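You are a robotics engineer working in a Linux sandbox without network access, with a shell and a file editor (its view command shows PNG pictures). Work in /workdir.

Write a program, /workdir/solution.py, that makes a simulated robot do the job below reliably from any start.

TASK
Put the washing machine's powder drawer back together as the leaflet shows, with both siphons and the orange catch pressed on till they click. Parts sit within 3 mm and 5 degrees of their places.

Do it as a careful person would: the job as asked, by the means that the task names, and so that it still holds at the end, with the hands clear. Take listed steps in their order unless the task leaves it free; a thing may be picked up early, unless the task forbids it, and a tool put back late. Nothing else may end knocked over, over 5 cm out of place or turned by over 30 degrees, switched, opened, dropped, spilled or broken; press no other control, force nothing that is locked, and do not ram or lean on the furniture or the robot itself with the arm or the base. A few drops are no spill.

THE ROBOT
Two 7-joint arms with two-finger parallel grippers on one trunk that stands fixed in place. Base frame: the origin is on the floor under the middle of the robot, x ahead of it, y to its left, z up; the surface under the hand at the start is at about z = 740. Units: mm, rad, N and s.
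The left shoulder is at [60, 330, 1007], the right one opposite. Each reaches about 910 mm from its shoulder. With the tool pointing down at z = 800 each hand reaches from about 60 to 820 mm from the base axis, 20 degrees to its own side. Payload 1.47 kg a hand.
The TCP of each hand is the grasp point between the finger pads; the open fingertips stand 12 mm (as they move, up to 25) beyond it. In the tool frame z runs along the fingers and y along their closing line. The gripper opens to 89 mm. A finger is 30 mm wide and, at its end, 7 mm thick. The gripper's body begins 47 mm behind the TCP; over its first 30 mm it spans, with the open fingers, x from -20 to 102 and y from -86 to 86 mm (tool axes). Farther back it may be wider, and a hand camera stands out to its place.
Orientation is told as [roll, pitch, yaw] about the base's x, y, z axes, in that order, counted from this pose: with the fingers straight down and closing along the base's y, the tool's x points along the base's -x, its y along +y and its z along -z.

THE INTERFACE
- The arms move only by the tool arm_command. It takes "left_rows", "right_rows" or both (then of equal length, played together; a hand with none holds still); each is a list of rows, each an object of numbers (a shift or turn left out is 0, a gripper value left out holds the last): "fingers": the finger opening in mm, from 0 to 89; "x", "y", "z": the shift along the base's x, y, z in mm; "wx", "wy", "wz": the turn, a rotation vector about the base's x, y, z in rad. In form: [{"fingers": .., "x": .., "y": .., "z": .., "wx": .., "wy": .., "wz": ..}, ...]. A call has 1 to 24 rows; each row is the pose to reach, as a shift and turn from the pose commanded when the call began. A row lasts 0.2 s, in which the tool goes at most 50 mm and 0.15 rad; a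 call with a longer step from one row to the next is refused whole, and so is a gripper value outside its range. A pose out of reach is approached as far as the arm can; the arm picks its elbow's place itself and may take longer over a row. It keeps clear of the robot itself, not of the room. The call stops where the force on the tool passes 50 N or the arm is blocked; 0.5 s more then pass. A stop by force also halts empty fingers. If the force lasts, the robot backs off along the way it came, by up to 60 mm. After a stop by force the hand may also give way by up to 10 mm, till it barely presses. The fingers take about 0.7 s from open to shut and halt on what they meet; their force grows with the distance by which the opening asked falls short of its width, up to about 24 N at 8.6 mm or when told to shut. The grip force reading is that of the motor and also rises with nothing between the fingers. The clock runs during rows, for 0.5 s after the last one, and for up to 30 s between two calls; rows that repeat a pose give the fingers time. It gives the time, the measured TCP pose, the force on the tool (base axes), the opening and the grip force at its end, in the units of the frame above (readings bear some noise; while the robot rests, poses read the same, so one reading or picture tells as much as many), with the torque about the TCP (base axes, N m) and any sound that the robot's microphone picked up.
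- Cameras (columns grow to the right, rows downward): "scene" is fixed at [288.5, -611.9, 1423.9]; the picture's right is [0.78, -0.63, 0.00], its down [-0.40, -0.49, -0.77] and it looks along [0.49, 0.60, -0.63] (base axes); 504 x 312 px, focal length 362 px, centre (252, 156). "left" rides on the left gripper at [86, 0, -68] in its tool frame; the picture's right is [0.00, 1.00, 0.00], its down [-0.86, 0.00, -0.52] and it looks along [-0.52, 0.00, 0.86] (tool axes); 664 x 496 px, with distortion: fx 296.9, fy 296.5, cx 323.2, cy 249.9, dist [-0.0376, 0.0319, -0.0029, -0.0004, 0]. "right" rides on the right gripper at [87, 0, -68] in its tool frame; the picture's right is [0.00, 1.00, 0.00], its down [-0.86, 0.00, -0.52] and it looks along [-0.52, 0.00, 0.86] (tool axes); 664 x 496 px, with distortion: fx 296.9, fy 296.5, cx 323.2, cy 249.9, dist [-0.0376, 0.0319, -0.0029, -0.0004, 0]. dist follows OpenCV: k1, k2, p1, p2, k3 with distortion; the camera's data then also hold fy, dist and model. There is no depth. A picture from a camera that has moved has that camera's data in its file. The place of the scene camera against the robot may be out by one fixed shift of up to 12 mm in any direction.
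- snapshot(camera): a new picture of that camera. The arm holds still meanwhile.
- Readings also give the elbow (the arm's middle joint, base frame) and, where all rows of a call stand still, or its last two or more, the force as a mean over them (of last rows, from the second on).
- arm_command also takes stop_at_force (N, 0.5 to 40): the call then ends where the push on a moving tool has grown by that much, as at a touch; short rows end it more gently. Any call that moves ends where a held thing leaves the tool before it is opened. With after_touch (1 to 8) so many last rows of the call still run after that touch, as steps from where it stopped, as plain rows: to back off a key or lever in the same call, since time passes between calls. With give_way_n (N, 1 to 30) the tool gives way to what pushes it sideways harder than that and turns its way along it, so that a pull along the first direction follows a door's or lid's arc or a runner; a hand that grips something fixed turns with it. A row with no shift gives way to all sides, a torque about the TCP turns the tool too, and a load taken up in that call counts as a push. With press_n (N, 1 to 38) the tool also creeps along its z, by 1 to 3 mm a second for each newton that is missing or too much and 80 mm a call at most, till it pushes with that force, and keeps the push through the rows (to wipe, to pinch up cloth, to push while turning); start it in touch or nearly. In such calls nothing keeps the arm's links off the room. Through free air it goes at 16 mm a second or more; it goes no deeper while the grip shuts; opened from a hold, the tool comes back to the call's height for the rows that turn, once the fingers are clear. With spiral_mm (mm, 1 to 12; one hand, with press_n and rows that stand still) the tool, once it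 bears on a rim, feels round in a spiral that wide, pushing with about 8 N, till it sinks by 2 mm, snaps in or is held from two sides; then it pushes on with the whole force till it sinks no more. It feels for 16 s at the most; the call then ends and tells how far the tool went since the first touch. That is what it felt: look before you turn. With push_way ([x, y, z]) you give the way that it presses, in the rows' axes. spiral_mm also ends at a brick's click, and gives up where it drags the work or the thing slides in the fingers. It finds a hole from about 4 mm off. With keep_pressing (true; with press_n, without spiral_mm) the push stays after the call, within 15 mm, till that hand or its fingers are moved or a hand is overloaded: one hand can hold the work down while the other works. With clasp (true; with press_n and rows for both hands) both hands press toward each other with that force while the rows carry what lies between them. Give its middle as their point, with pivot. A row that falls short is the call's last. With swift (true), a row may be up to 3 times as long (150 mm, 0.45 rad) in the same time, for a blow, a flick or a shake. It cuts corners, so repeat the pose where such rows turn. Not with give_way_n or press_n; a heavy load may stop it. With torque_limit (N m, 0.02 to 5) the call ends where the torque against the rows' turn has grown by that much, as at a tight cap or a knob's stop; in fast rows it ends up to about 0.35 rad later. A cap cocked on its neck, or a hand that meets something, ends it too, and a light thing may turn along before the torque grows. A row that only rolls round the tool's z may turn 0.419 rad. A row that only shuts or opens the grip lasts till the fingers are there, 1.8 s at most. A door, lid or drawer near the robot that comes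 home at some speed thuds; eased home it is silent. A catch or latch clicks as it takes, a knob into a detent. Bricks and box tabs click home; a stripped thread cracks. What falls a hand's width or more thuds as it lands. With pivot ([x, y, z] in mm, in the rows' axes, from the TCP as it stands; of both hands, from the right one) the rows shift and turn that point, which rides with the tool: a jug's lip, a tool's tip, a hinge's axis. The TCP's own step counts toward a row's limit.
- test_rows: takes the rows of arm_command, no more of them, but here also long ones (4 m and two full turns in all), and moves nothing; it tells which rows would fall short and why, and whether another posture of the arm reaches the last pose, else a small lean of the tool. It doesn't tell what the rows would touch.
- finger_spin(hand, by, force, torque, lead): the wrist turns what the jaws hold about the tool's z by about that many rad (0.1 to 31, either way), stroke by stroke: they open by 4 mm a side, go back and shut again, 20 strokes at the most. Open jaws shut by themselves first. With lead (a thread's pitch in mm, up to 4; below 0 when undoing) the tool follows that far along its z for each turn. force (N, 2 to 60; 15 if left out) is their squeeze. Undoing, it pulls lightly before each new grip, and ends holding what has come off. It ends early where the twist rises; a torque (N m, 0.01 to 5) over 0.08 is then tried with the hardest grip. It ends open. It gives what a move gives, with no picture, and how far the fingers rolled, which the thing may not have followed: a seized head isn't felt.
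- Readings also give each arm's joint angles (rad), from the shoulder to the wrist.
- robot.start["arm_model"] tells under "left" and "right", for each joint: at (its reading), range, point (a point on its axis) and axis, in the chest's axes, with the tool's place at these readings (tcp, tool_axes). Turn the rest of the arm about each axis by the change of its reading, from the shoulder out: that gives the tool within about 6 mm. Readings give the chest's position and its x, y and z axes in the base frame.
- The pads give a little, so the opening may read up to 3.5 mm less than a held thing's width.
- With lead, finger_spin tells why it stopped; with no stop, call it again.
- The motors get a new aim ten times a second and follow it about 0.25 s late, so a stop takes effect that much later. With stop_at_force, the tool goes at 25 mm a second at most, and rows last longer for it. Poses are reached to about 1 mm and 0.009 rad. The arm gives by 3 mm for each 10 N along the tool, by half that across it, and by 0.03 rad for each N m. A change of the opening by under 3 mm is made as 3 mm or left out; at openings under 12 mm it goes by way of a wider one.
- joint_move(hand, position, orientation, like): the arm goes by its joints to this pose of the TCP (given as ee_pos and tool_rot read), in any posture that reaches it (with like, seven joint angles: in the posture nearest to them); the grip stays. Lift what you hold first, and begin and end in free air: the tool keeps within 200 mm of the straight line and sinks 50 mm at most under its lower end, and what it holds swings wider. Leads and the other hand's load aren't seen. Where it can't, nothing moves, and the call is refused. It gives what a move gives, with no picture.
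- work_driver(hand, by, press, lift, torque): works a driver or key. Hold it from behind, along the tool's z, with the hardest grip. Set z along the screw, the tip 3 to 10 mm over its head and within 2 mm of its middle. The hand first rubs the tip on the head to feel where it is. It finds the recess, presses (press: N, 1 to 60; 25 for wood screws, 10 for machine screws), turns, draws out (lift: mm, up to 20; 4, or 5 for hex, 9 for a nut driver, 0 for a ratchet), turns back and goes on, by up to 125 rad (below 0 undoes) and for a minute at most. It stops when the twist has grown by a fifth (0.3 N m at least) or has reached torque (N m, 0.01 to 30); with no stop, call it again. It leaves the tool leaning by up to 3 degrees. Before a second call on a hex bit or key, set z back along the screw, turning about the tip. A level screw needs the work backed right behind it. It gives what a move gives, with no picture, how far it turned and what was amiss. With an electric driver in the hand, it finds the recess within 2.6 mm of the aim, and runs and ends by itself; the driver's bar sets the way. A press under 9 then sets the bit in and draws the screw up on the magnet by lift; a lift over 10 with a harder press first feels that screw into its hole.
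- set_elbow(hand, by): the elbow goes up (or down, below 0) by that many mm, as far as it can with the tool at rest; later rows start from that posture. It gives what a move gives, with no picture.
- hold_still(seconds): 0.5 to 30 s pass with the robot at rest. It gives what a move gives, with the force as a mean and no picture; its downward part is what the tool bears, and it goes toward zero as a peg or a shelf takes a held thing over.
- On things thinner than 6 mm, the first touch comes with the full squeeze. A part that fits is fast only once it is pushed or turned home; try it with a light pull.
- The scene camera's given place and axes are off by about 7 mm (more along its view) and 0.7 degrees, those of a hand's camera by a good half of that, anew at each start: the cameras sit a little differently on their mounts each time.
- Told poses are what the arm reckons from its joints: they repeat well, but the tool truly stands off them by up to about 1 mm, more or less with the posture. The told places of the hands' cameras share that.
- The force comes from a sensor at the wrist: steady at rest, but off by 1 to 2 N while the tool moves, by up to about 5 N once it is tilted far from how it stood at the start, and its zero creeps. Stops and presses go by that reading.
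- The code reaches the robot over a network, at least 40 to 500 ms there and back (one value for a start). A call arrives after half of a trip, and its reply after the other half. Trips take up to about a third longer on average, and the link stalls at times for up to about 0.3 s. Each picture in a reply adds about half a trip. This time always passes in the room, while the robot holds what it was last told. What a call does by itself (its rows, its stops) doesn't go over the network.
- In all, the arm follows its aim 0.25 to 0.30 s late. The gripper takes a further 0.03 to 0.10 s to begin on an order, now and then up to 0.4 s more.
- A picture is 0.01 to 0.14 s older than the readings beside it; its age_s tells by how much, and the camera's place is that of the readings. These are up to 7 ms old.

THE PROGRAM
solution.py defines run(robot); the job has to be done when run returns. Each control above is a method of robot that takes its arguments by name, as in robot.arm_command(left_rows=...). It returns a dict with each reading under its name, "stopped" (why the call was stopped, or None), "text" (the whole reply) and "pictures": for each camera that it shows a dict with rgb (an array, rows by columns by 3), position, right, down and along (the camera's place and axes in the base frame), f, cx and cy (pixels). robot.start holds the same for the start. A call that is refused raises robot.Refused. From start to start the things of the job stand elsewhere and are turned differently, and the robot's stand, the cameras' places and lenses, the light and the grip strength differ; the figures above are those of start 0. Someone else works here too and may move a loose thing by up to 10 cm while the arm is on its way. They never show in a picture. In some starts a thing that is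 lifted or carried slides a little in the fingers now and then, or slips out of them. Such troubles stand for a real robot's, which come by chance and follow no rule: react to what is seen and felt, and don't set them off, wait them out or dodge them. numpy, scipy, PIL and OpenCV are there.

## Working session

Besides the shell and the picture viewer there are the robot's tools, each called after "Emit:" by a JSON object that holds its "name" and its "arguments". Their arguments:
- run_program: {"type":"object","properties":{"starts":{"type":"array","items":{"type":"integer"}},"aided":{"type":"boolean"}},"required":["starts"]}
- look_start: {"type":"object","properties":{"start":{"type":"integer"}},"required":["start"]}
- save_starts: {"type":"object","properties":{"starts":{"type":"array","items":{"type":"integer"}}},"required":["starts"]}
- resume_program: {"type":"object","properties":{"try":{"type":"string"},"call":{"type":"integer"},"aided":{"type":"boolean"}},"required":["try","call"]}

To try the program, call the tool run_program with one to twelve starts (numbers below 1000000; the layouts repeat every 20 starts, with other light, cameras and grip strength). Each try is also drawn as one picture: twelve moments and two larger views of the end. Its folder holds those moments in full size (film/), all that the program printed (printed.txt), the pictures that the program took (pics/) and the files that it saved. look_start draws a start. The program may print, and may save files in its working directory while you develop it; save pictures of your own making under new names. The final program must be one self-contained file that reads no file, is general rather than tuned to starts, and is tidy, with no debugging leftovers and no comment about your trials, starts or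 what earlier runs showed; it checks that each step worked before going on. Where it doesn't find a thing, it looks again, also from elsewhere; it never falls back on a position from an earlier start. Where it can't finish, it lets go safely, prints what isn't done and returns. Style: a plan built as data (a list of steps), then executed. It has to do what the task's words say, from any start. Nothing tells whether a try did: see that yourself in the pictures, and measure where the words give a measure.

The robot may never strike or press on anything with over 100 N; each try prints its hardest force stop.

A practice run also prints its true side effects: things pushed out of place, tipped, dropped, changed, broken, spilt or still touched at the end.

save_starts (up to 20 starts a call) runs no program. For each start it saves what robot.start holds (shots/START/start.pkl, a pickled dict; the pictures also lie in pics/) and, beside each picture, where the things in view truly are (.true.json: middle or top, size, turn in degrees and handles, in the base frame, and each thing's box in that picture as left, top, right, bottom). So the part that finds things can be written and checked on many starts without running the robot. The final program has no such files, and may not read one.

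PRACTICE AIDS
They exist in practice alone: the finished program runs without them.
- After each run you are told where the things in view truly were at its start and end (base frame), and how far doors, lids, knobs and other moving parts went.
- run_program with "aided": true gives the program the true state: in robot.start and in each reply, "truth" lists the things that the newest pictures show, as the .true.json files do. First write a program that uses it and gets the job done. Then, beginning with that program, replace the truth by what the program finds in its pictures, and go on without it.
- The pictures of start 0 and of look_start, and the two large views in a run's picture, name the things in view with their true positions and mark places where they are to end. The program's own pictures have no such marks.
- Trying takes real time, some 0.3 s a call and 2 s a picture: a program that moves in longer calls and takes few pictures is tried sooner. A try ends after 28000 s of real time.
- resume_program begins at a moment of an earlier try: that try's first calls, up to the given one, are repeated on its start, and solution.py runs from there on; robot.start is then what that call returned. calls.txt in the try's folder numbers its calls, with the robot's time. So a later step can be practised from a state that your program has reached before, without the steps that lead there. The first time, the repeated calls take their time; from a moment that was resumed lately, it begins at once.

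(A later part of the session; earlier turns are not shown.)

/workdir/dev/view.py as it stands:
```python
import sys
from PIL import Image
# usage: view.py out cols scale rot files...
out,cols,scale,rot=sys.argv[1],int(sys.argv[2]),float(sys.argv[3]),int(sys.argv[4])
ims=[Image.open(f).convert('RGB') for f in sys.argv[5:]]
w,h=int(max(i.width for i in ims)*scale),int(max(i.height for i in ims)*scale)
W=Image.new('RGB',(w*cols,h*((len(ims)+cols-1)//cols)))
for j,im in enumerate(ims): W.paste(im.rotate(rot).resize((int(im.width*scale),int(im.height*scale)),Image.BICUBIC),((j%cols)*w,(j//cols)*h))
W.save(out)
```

Emit:
{"name": "run_program", "arguments": {"starts": [4], "aided": true}}

```text
start 4: the program ran to its end; ended at 354 s after 230 calls; force stops 0; side effects: none; picture: runs/005_start4/film.png
truly, at the start (base frame, mm): powder drawer middle [509.0, -16.0, 769.0], turned -40.0 degrees; liquid gate middle [660.0, 340.0, 775.0], turned -90.0 degrees; lane divider middle [660.0, 270.0, 775.0], turned -90.0 degrees; dosing insert middle [540.0, -295.0, 776.0], turned -90.0 degrees; softener lid middle [645.0, -305.0, 756.0], turned -90.0 degrees; drawer front middle [595.0, -405.0, 780.0], turned -90.0 degrees; softener siphon middle [660.0, 200.0, 763.0], turned -90.0 degrees; bleach siphon middle [560.0, 330.0, 763.0], turned -90.0 degrees; release catch middle [560.0, 230.0, 751.0], turned -90.0 degrees; blue parts tray middle [615.0, 270.0, 749.0], turned -90.0 degrees
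truly, at the end (base frame, mm): powder drawer middle [509.0, -16.0, 769.0], turned -40.0 degrees; liquid gate middle [660.0, 340.0, 775.0], turned -90.0 degrees; lane divider middle [660.0, 270.0, 775.0], turned -90.0 degrees; dosing insert middle [540.0, -295.0, 776.0], turned -90.0 degrees; softener lid middle [645.0, -305.0, 756.0], turned -90.0 degrees; drawer front middle [595.0, -405.0, 780.0], turned -90.0 degrees; softener siphon middle [660.0, 200.0, 763.0], turned -90.0 degrees; bleach siphon middle [560.0, 330.0, 763.0], turned -90.0 degrees; release catch middle [560.0, 230.0, 751.0], turned -90.0 degrees; blue parts tray middle [615.0, 270.0, 749.0], turned -90.0 degrees; teal parts tray middle [595.0, -340.0, 746.0], turned -90.0 degrees; drawer leaflet middle [892.0, -71.0, 873.0], turned -85.0 degrees
 [622.7, -68.4, 822.4] [622.5 -68.9 822.4] 110.0
17 drawer [418.8, 60.0, 838.5] [418.7  59.8 839. ] 115.1
18 drawer [412.3, 47.4, 837.4] [412.4  47.8 837.4] 120.2
drawer -5.410520681182422 no ik
19 drawer [530.3, 9.0, 839.6] [530.1   9.1 839.6] 127.0
20 drawer [487.5, -41.7, 839.5] [487.9 -41.1 839.6] 135.6
21 insert [578.0, -295.0, 828.2] [ 578.2 -295.   828.2] 143.1
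insert 0 no ik
22 insert [540.0, -320.4, 835.6] [ 540.  -320.7  835.9] 152.4
23 insert [539.8, -290.6, 841.0] [ 540.  -290.7  841.4] 156.6
24 insert [532.1, -295.3, 840.7] [ 532. -295.  841.] 161.6
25 insert [539.6, -299.1, 841.2] [ 540.  -299.3  841.4] 166.6
26 insert [545.9, -289.4, 840.6] [ 545.7 -289.3  841. ] 171.3
lid 0 no ik
no ik
27 lid [645.0, -330.9, 816.4] [ 645.  -330.7  815.9] 180.1
28 lid [645.4, -301.0, 821.9] [ 645.  -300.7  821.4] 186.3
29 lid [637.2, -305.0, 821.3] [ 637. -305.  821.] 191.8
30 lid [644.7, -309.7, 821.0] [ 645.  -309.3  821.4] 197.3
31 lid [650.8, -300.0, 820.7] [ 650.7 -299.3  821. ] 202.6
no ik
32 front [576.8, -405.0, 866.5] [ 577.1 -405.   866.2] 207.3
33 front [595.5, -425.7, 865.7] [ 595.  -425.8  865.4] 216.5
34 front [595.3, -387.5, 866.4] [ 595.  -387.1  866.2] 220.8
35 front [597.2, -405.0, 868.4] [ 597.4 -405.   868.2] 225.8
36 front [595.2, -422.6, 865.9] [ 595.  -422.9  866.2] 231.0
37 front [593.1, -406.7, 867.9] [ 593.3 -406.7  868.2] 235.6
plates 0 no ik
38 plates [655.2, 305.1, 841.7] [655.7 305.  841.4] 248.5
39 plates [659.8, 330.9, 835.4] [660.  330.7 835.9] 256.8
40 plates [660.1, 294.5, 840.0] [660.  294.6 840.6] 262.3
41 plates [645.9, 305.2, 839.7] [646.  305.  839.9] 267.4
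42 plates [659.7, 309.5, 841.6] [660.  309.3 841.4] 272.6
43 plates [665.1, 299.2, 841.1] [665.7 299.3 841. ] 277.3
siphon 0 no ik
44 siphon [662.6, 200.3, 818.3] [662.5 200.  819. ] 282.2
45 siphon [659.6, 227.7, 810.8] [660.  228.1 811.2] 291.7
46 siphon [659.9, 197.2, 819.2] [660.  197.1 819. ] 296.2
47 siphon [641.6, 200.4, 815.7] [641.6 200.  815.8] 301.7
48 siphon [660.0, 197.9, 818.7] [660.  197.5 819. ] 307.2
49 siphon [669.1, 190.8, 817.4] [669.3 190.7 817.4] 312.2
50 catch [598.3, 230.3, 787.9] [598.3 230.  788.1] 317.0
51 catch [566.0, 230.0, 805.4] [565.9 230.  805.3] 327.1
52 catch [559.7, 259.3, 796.6] [560.  259.3 796.3] 332.8
53 catch [559.5, 231.1, 805.8] [560.  230.9 805.6] 338.2
54 catch [539.6, 230.3, 800.8] [539.5 230.  801.3] 343.8
55 catch [559.8, 223.9, 805.1] [560.  224.1 805.3] 349.0
56 catch [570.7, 219.2, 802.4] [571.2 218.8 803.1] 354.2
```

```bash
cd /workdir; head -c 2500 runs/005_start4/printed.txt; mkdir -p /workdir/d5; python3 - <<'E'
import pickle
from PIL import Image
o=pickle.load(open('runs/005_start4/out.pkl','rb'))
for i,x in enumerate(o): Image.fromarray(x[2]['rgb']).save(f'd5/{i}.png')
E
python3 dev/view.py /tmp/a.png 3 1 0 d5/{0,1,2,3,4,5,6,7,8}.png;  python3 dev/view.py /tmp/b.png 3 1 0 d5/{9,10,11,12,14,15,16,17,18}.png
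```

```text
{'stopped': None, 'text': 'right hand would fall short: row 1, 2 (row 1: the arm is stretched; short by 17.0 mm and 0.0 rad; no clear posture reaches the last pose from here)', 'right hand would fall short': 'row 1, 2 (row 1: the arm is stretched; short by 17.0 mm and 0.0 rad; no clear posture reaches the last pose from here)', 'truth': [{'name': 'powder drawer', 'centre': [509.0, -16.0, 769.0], 'size': [258.0, 130.0, 58.0], 'yaw': -40.0, 'tilt': 0, 'foot_top_z': [740.0, 798.0]}, {'name': 'liquid gate', 'centre': [660.0, 340.0, 775.0], 'size': [4.0, 59.0, 62.0], 'yaw': -90.0, 'tilt': 0, 'foot_top_z': [744.0, 806.0]}, {'name': 'lane divider', 'centre': [660.0, 270.0, 775.0], 'size': [4.0, 59.0, 62.0], 'yaw': -90.0, 'tilt': 0, 'foot_top_z': [744.0, 806.0]}, {'name': 'dosing insert', 'centre': [540.0, -295.0, 776.0], 'size': [55.0, 59.0, 64.0], 'yaw': -90.0, 'tilt': 0, 'foot_top_z': [744.0, 808.0]}, {'name': 'softener lid', 'centre': [645.0, -305.0, 756.0], 'size': [110.0, 63.0, 24.0], 'yaw': -90.0, 'tilt': 0, 'foot_top_z': [744.0, 768.0]}, {'name': 'drawer front', 'centre': [595.0, -405.0, 780.0], 'size': [20.0, 170.0, 72.0], 'yaw': -90.0, 'tilt': 0, 'foot_top_z': [744.0, 816.0]}, {'name': 'softener siphon', 'centre': [660.0, 200.0, 763.0], 'size': [21.0, 21.0, 38.0], 'yaw': -90.0, 'tilt': 0, 'foot_top_z': [744.0, 782.0]}, {'name': 'bleach siphon', 'centre': [560.0, 330.0, 763.0], 'size': [21.0, 21.0, 38.0], 'yaw': -90.0, 'tilt': 0, 'foot_top_z': [744.0, 782.0]}, {'name': 'release catch', 'centre': [560.0, 230.0, 751.0], 'size': [20.0, 24.0, 14.0], 'yaw': -90.0, 'tilt': 0, 'foot_top_z': [744.0, 758.0]}, {'name': 'blue parts tray', 'centre': [615.0, 270.0, 749.0], 'size': [240.0, 220.0, 18.0], 'yaw': -90.0, 'tilt': 0, 'foot_top_z': [740.0, 758.0]}], 'pictures':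 {}}
0 drawer [445.6, 36.3, 834.4] [446.5  36.4 834.6] 5.9
1 drawer [405.8, 32.8, 834.5] [406.5  32.9 834.6] 11.7
2 drawer [403.1, 72.9, 834.5] [403.   73.  834.6] 17.5
3 drawer [500.2, -8.5, 834.7] [500.1  -8.6 834.6] 25.5
4 drawer [459.9, -13.0, 834.5] [460.1 -12.1 834.6] 32.6
5 drawer [457.0, 27.7, 834.5] [456.6  28.  834.6] 40.1
6 drawer [554.0, -53.8, 834.5] [553.8 -53.6 834.6] 48.0
7 drawer [513.9, -57.6, 834.4] [513.7 -57.1 834.6] 53.6
8 drawer [510.1, -17.3, 834.8] [510.2 -17.  834.6] 59.5
9 drawer [618.6, -108.7, 834.2] [ 618.9 -108.2  834.6] 67.7
10 drawer [578.9, -111.7, 834.2] [ 578.8 -111.7  834.6] 73.0
11 drawer [575.8, -71.5, 834.6] [575.3 -71.6 834.6] 79.2
12 drawer [537.8, -40.8, 908.5]
```

View /tmp/a.png

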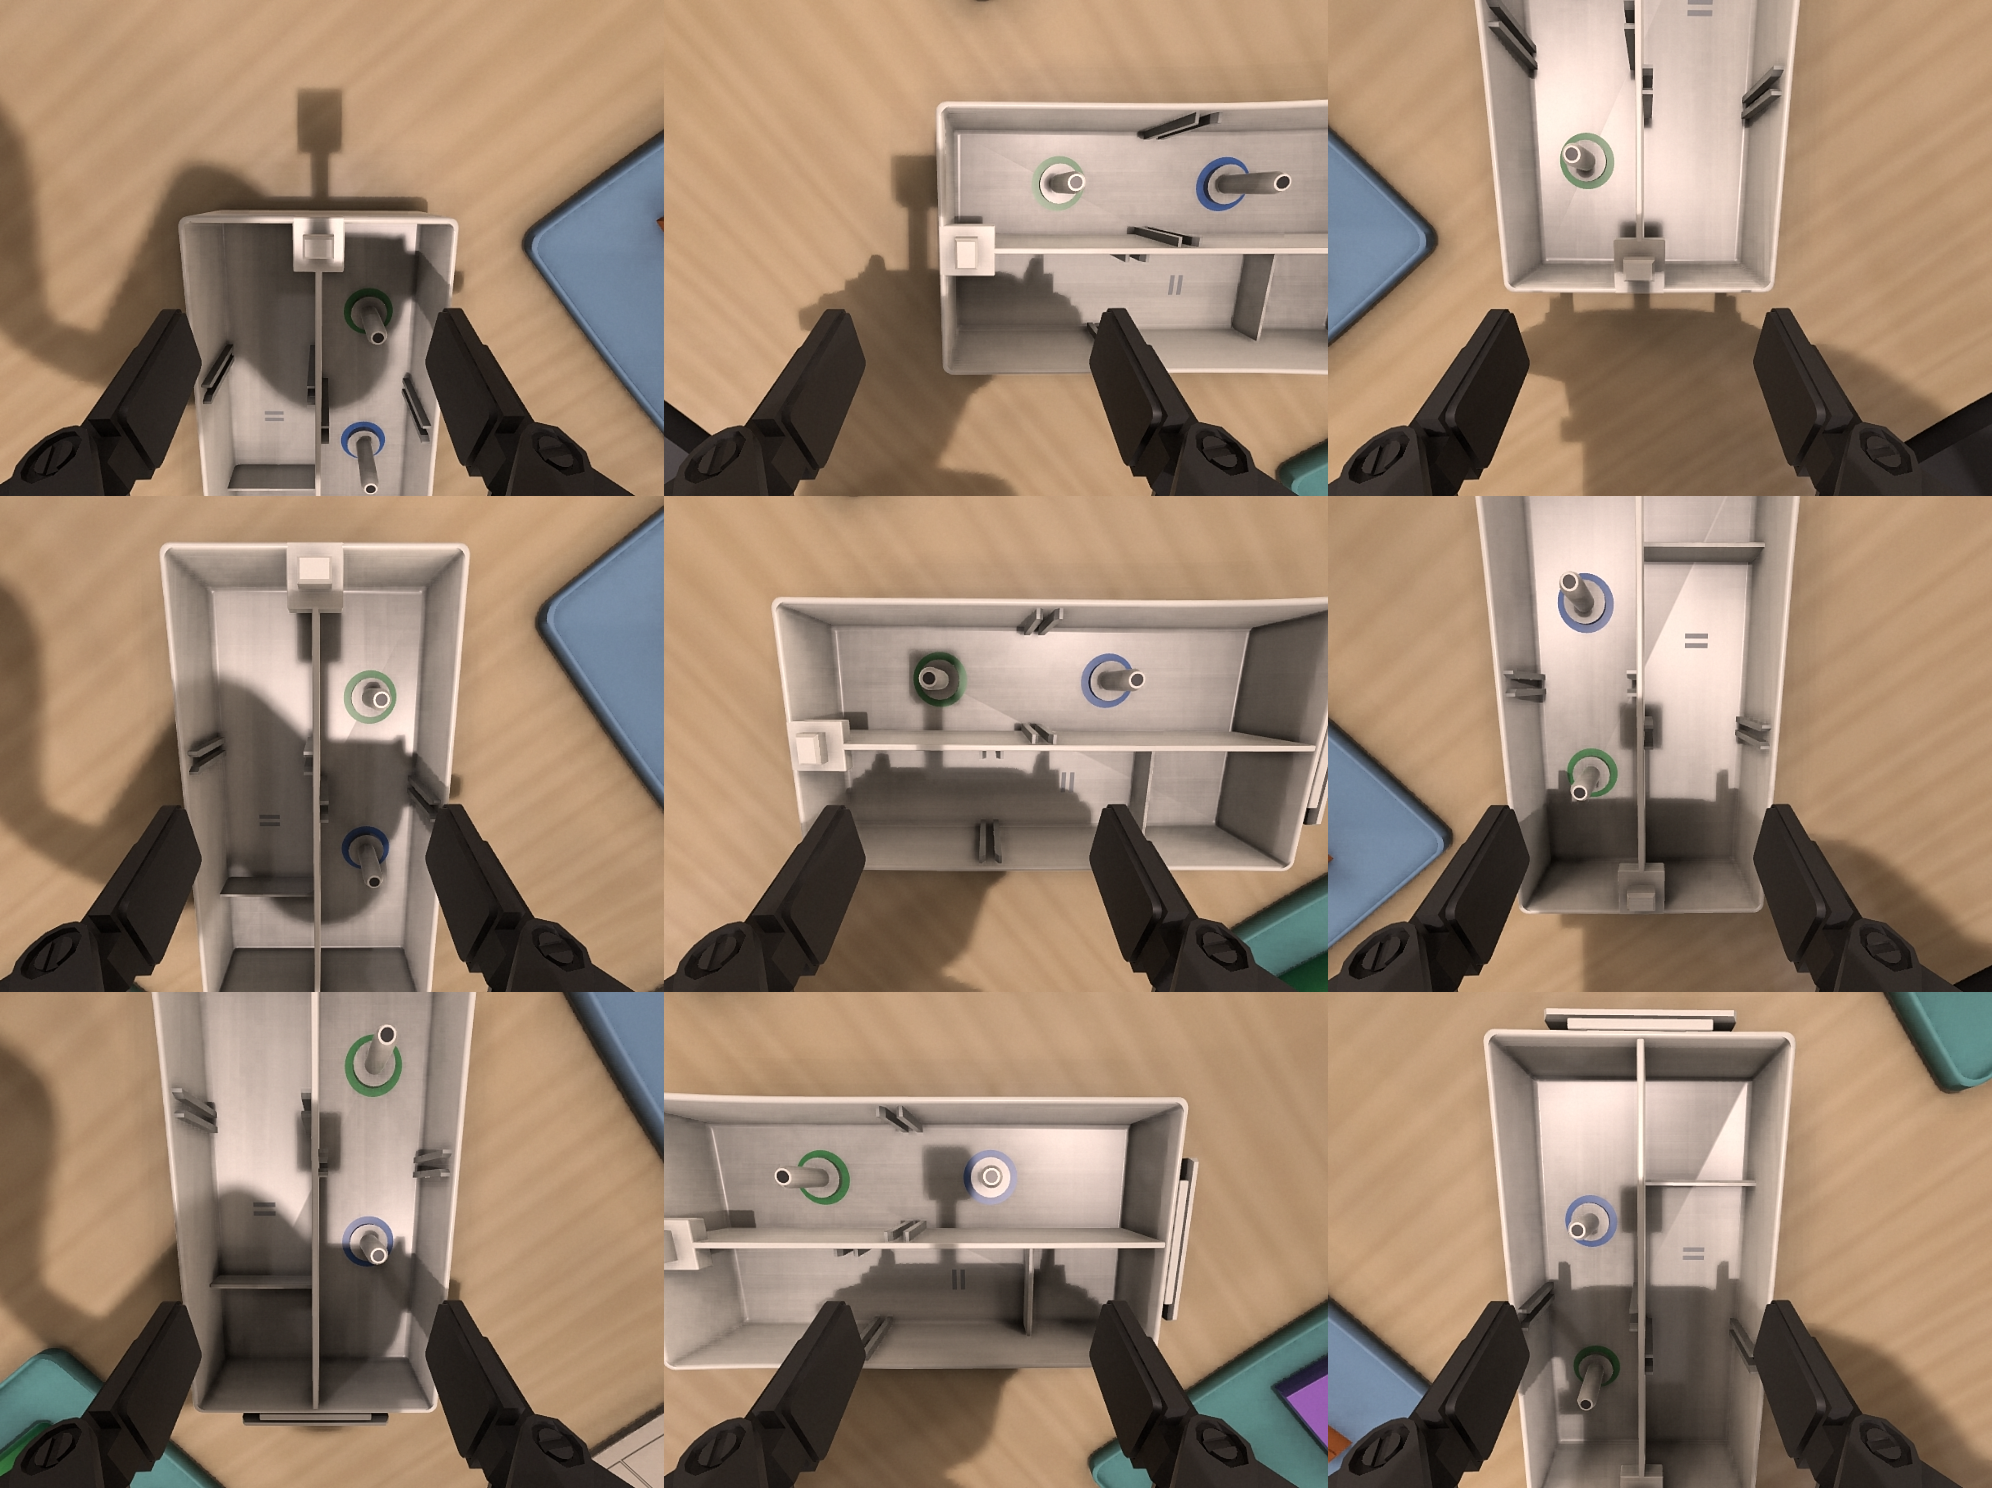

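View /tmp/b.png

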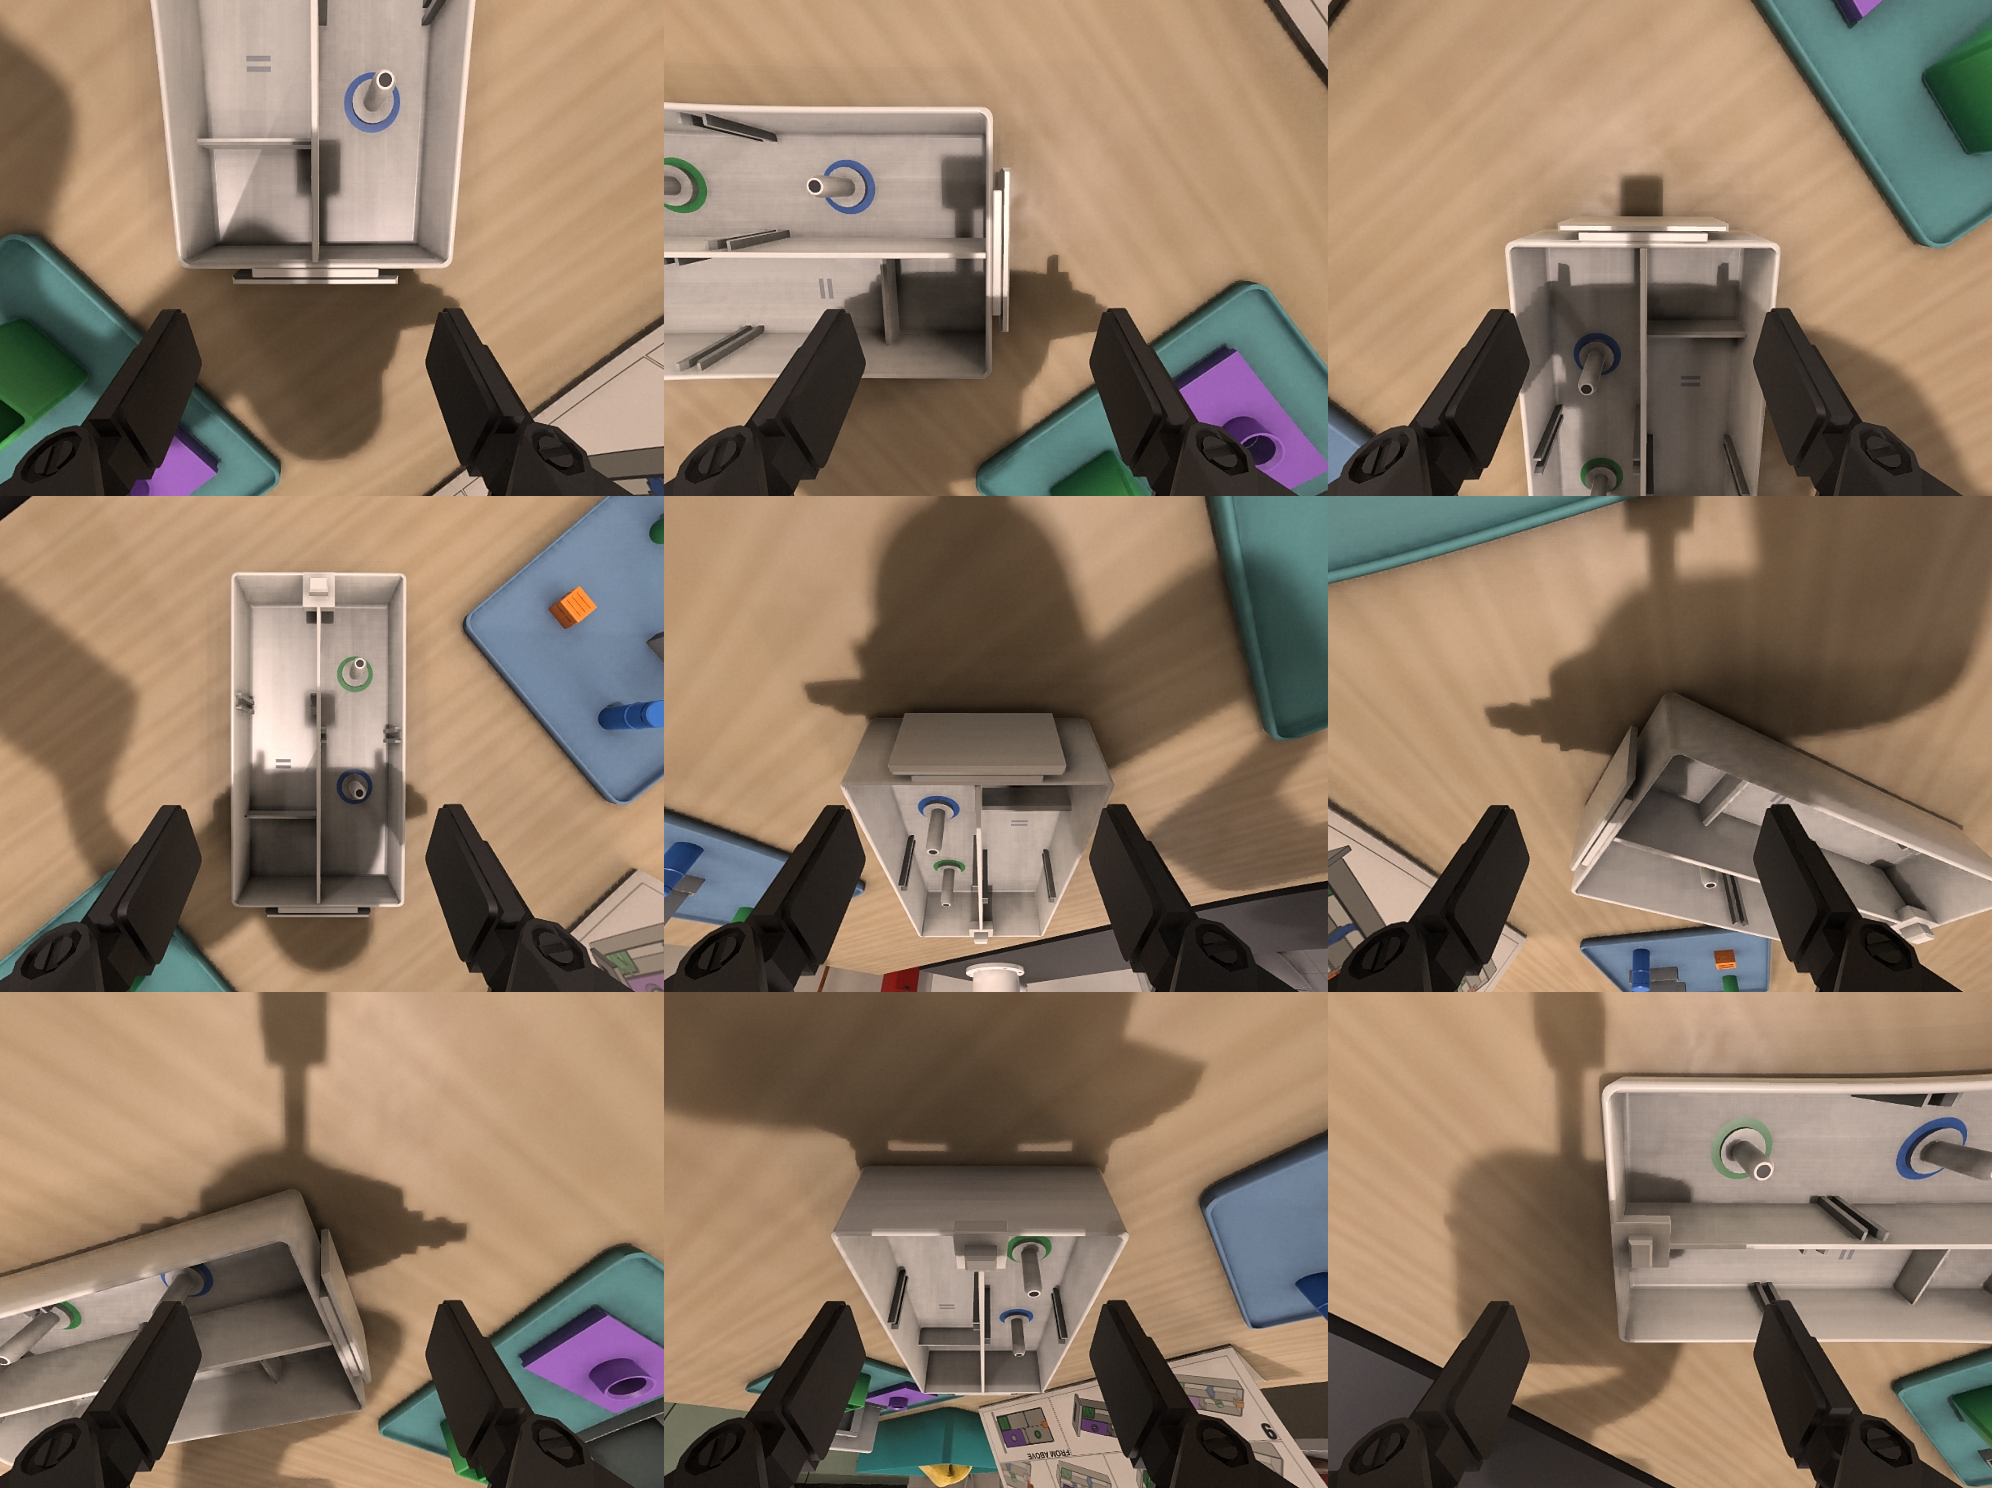

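```bash
cd /workdir; python3 dev/view.py /tmp/a.png 3 1 180 d5/{21,22,23,24,25,26,27,28,29}.png;  python3 dev/view.py /tmp/b.png 3 1 180 d5/{30,31,32,33,34,35,36,37,38}.png; python3 dev/view.py /tmp/c.png 3 1 180 d5/{39,40,42,43,44,46,50,52,56}.png
```

```text
(no output)
```

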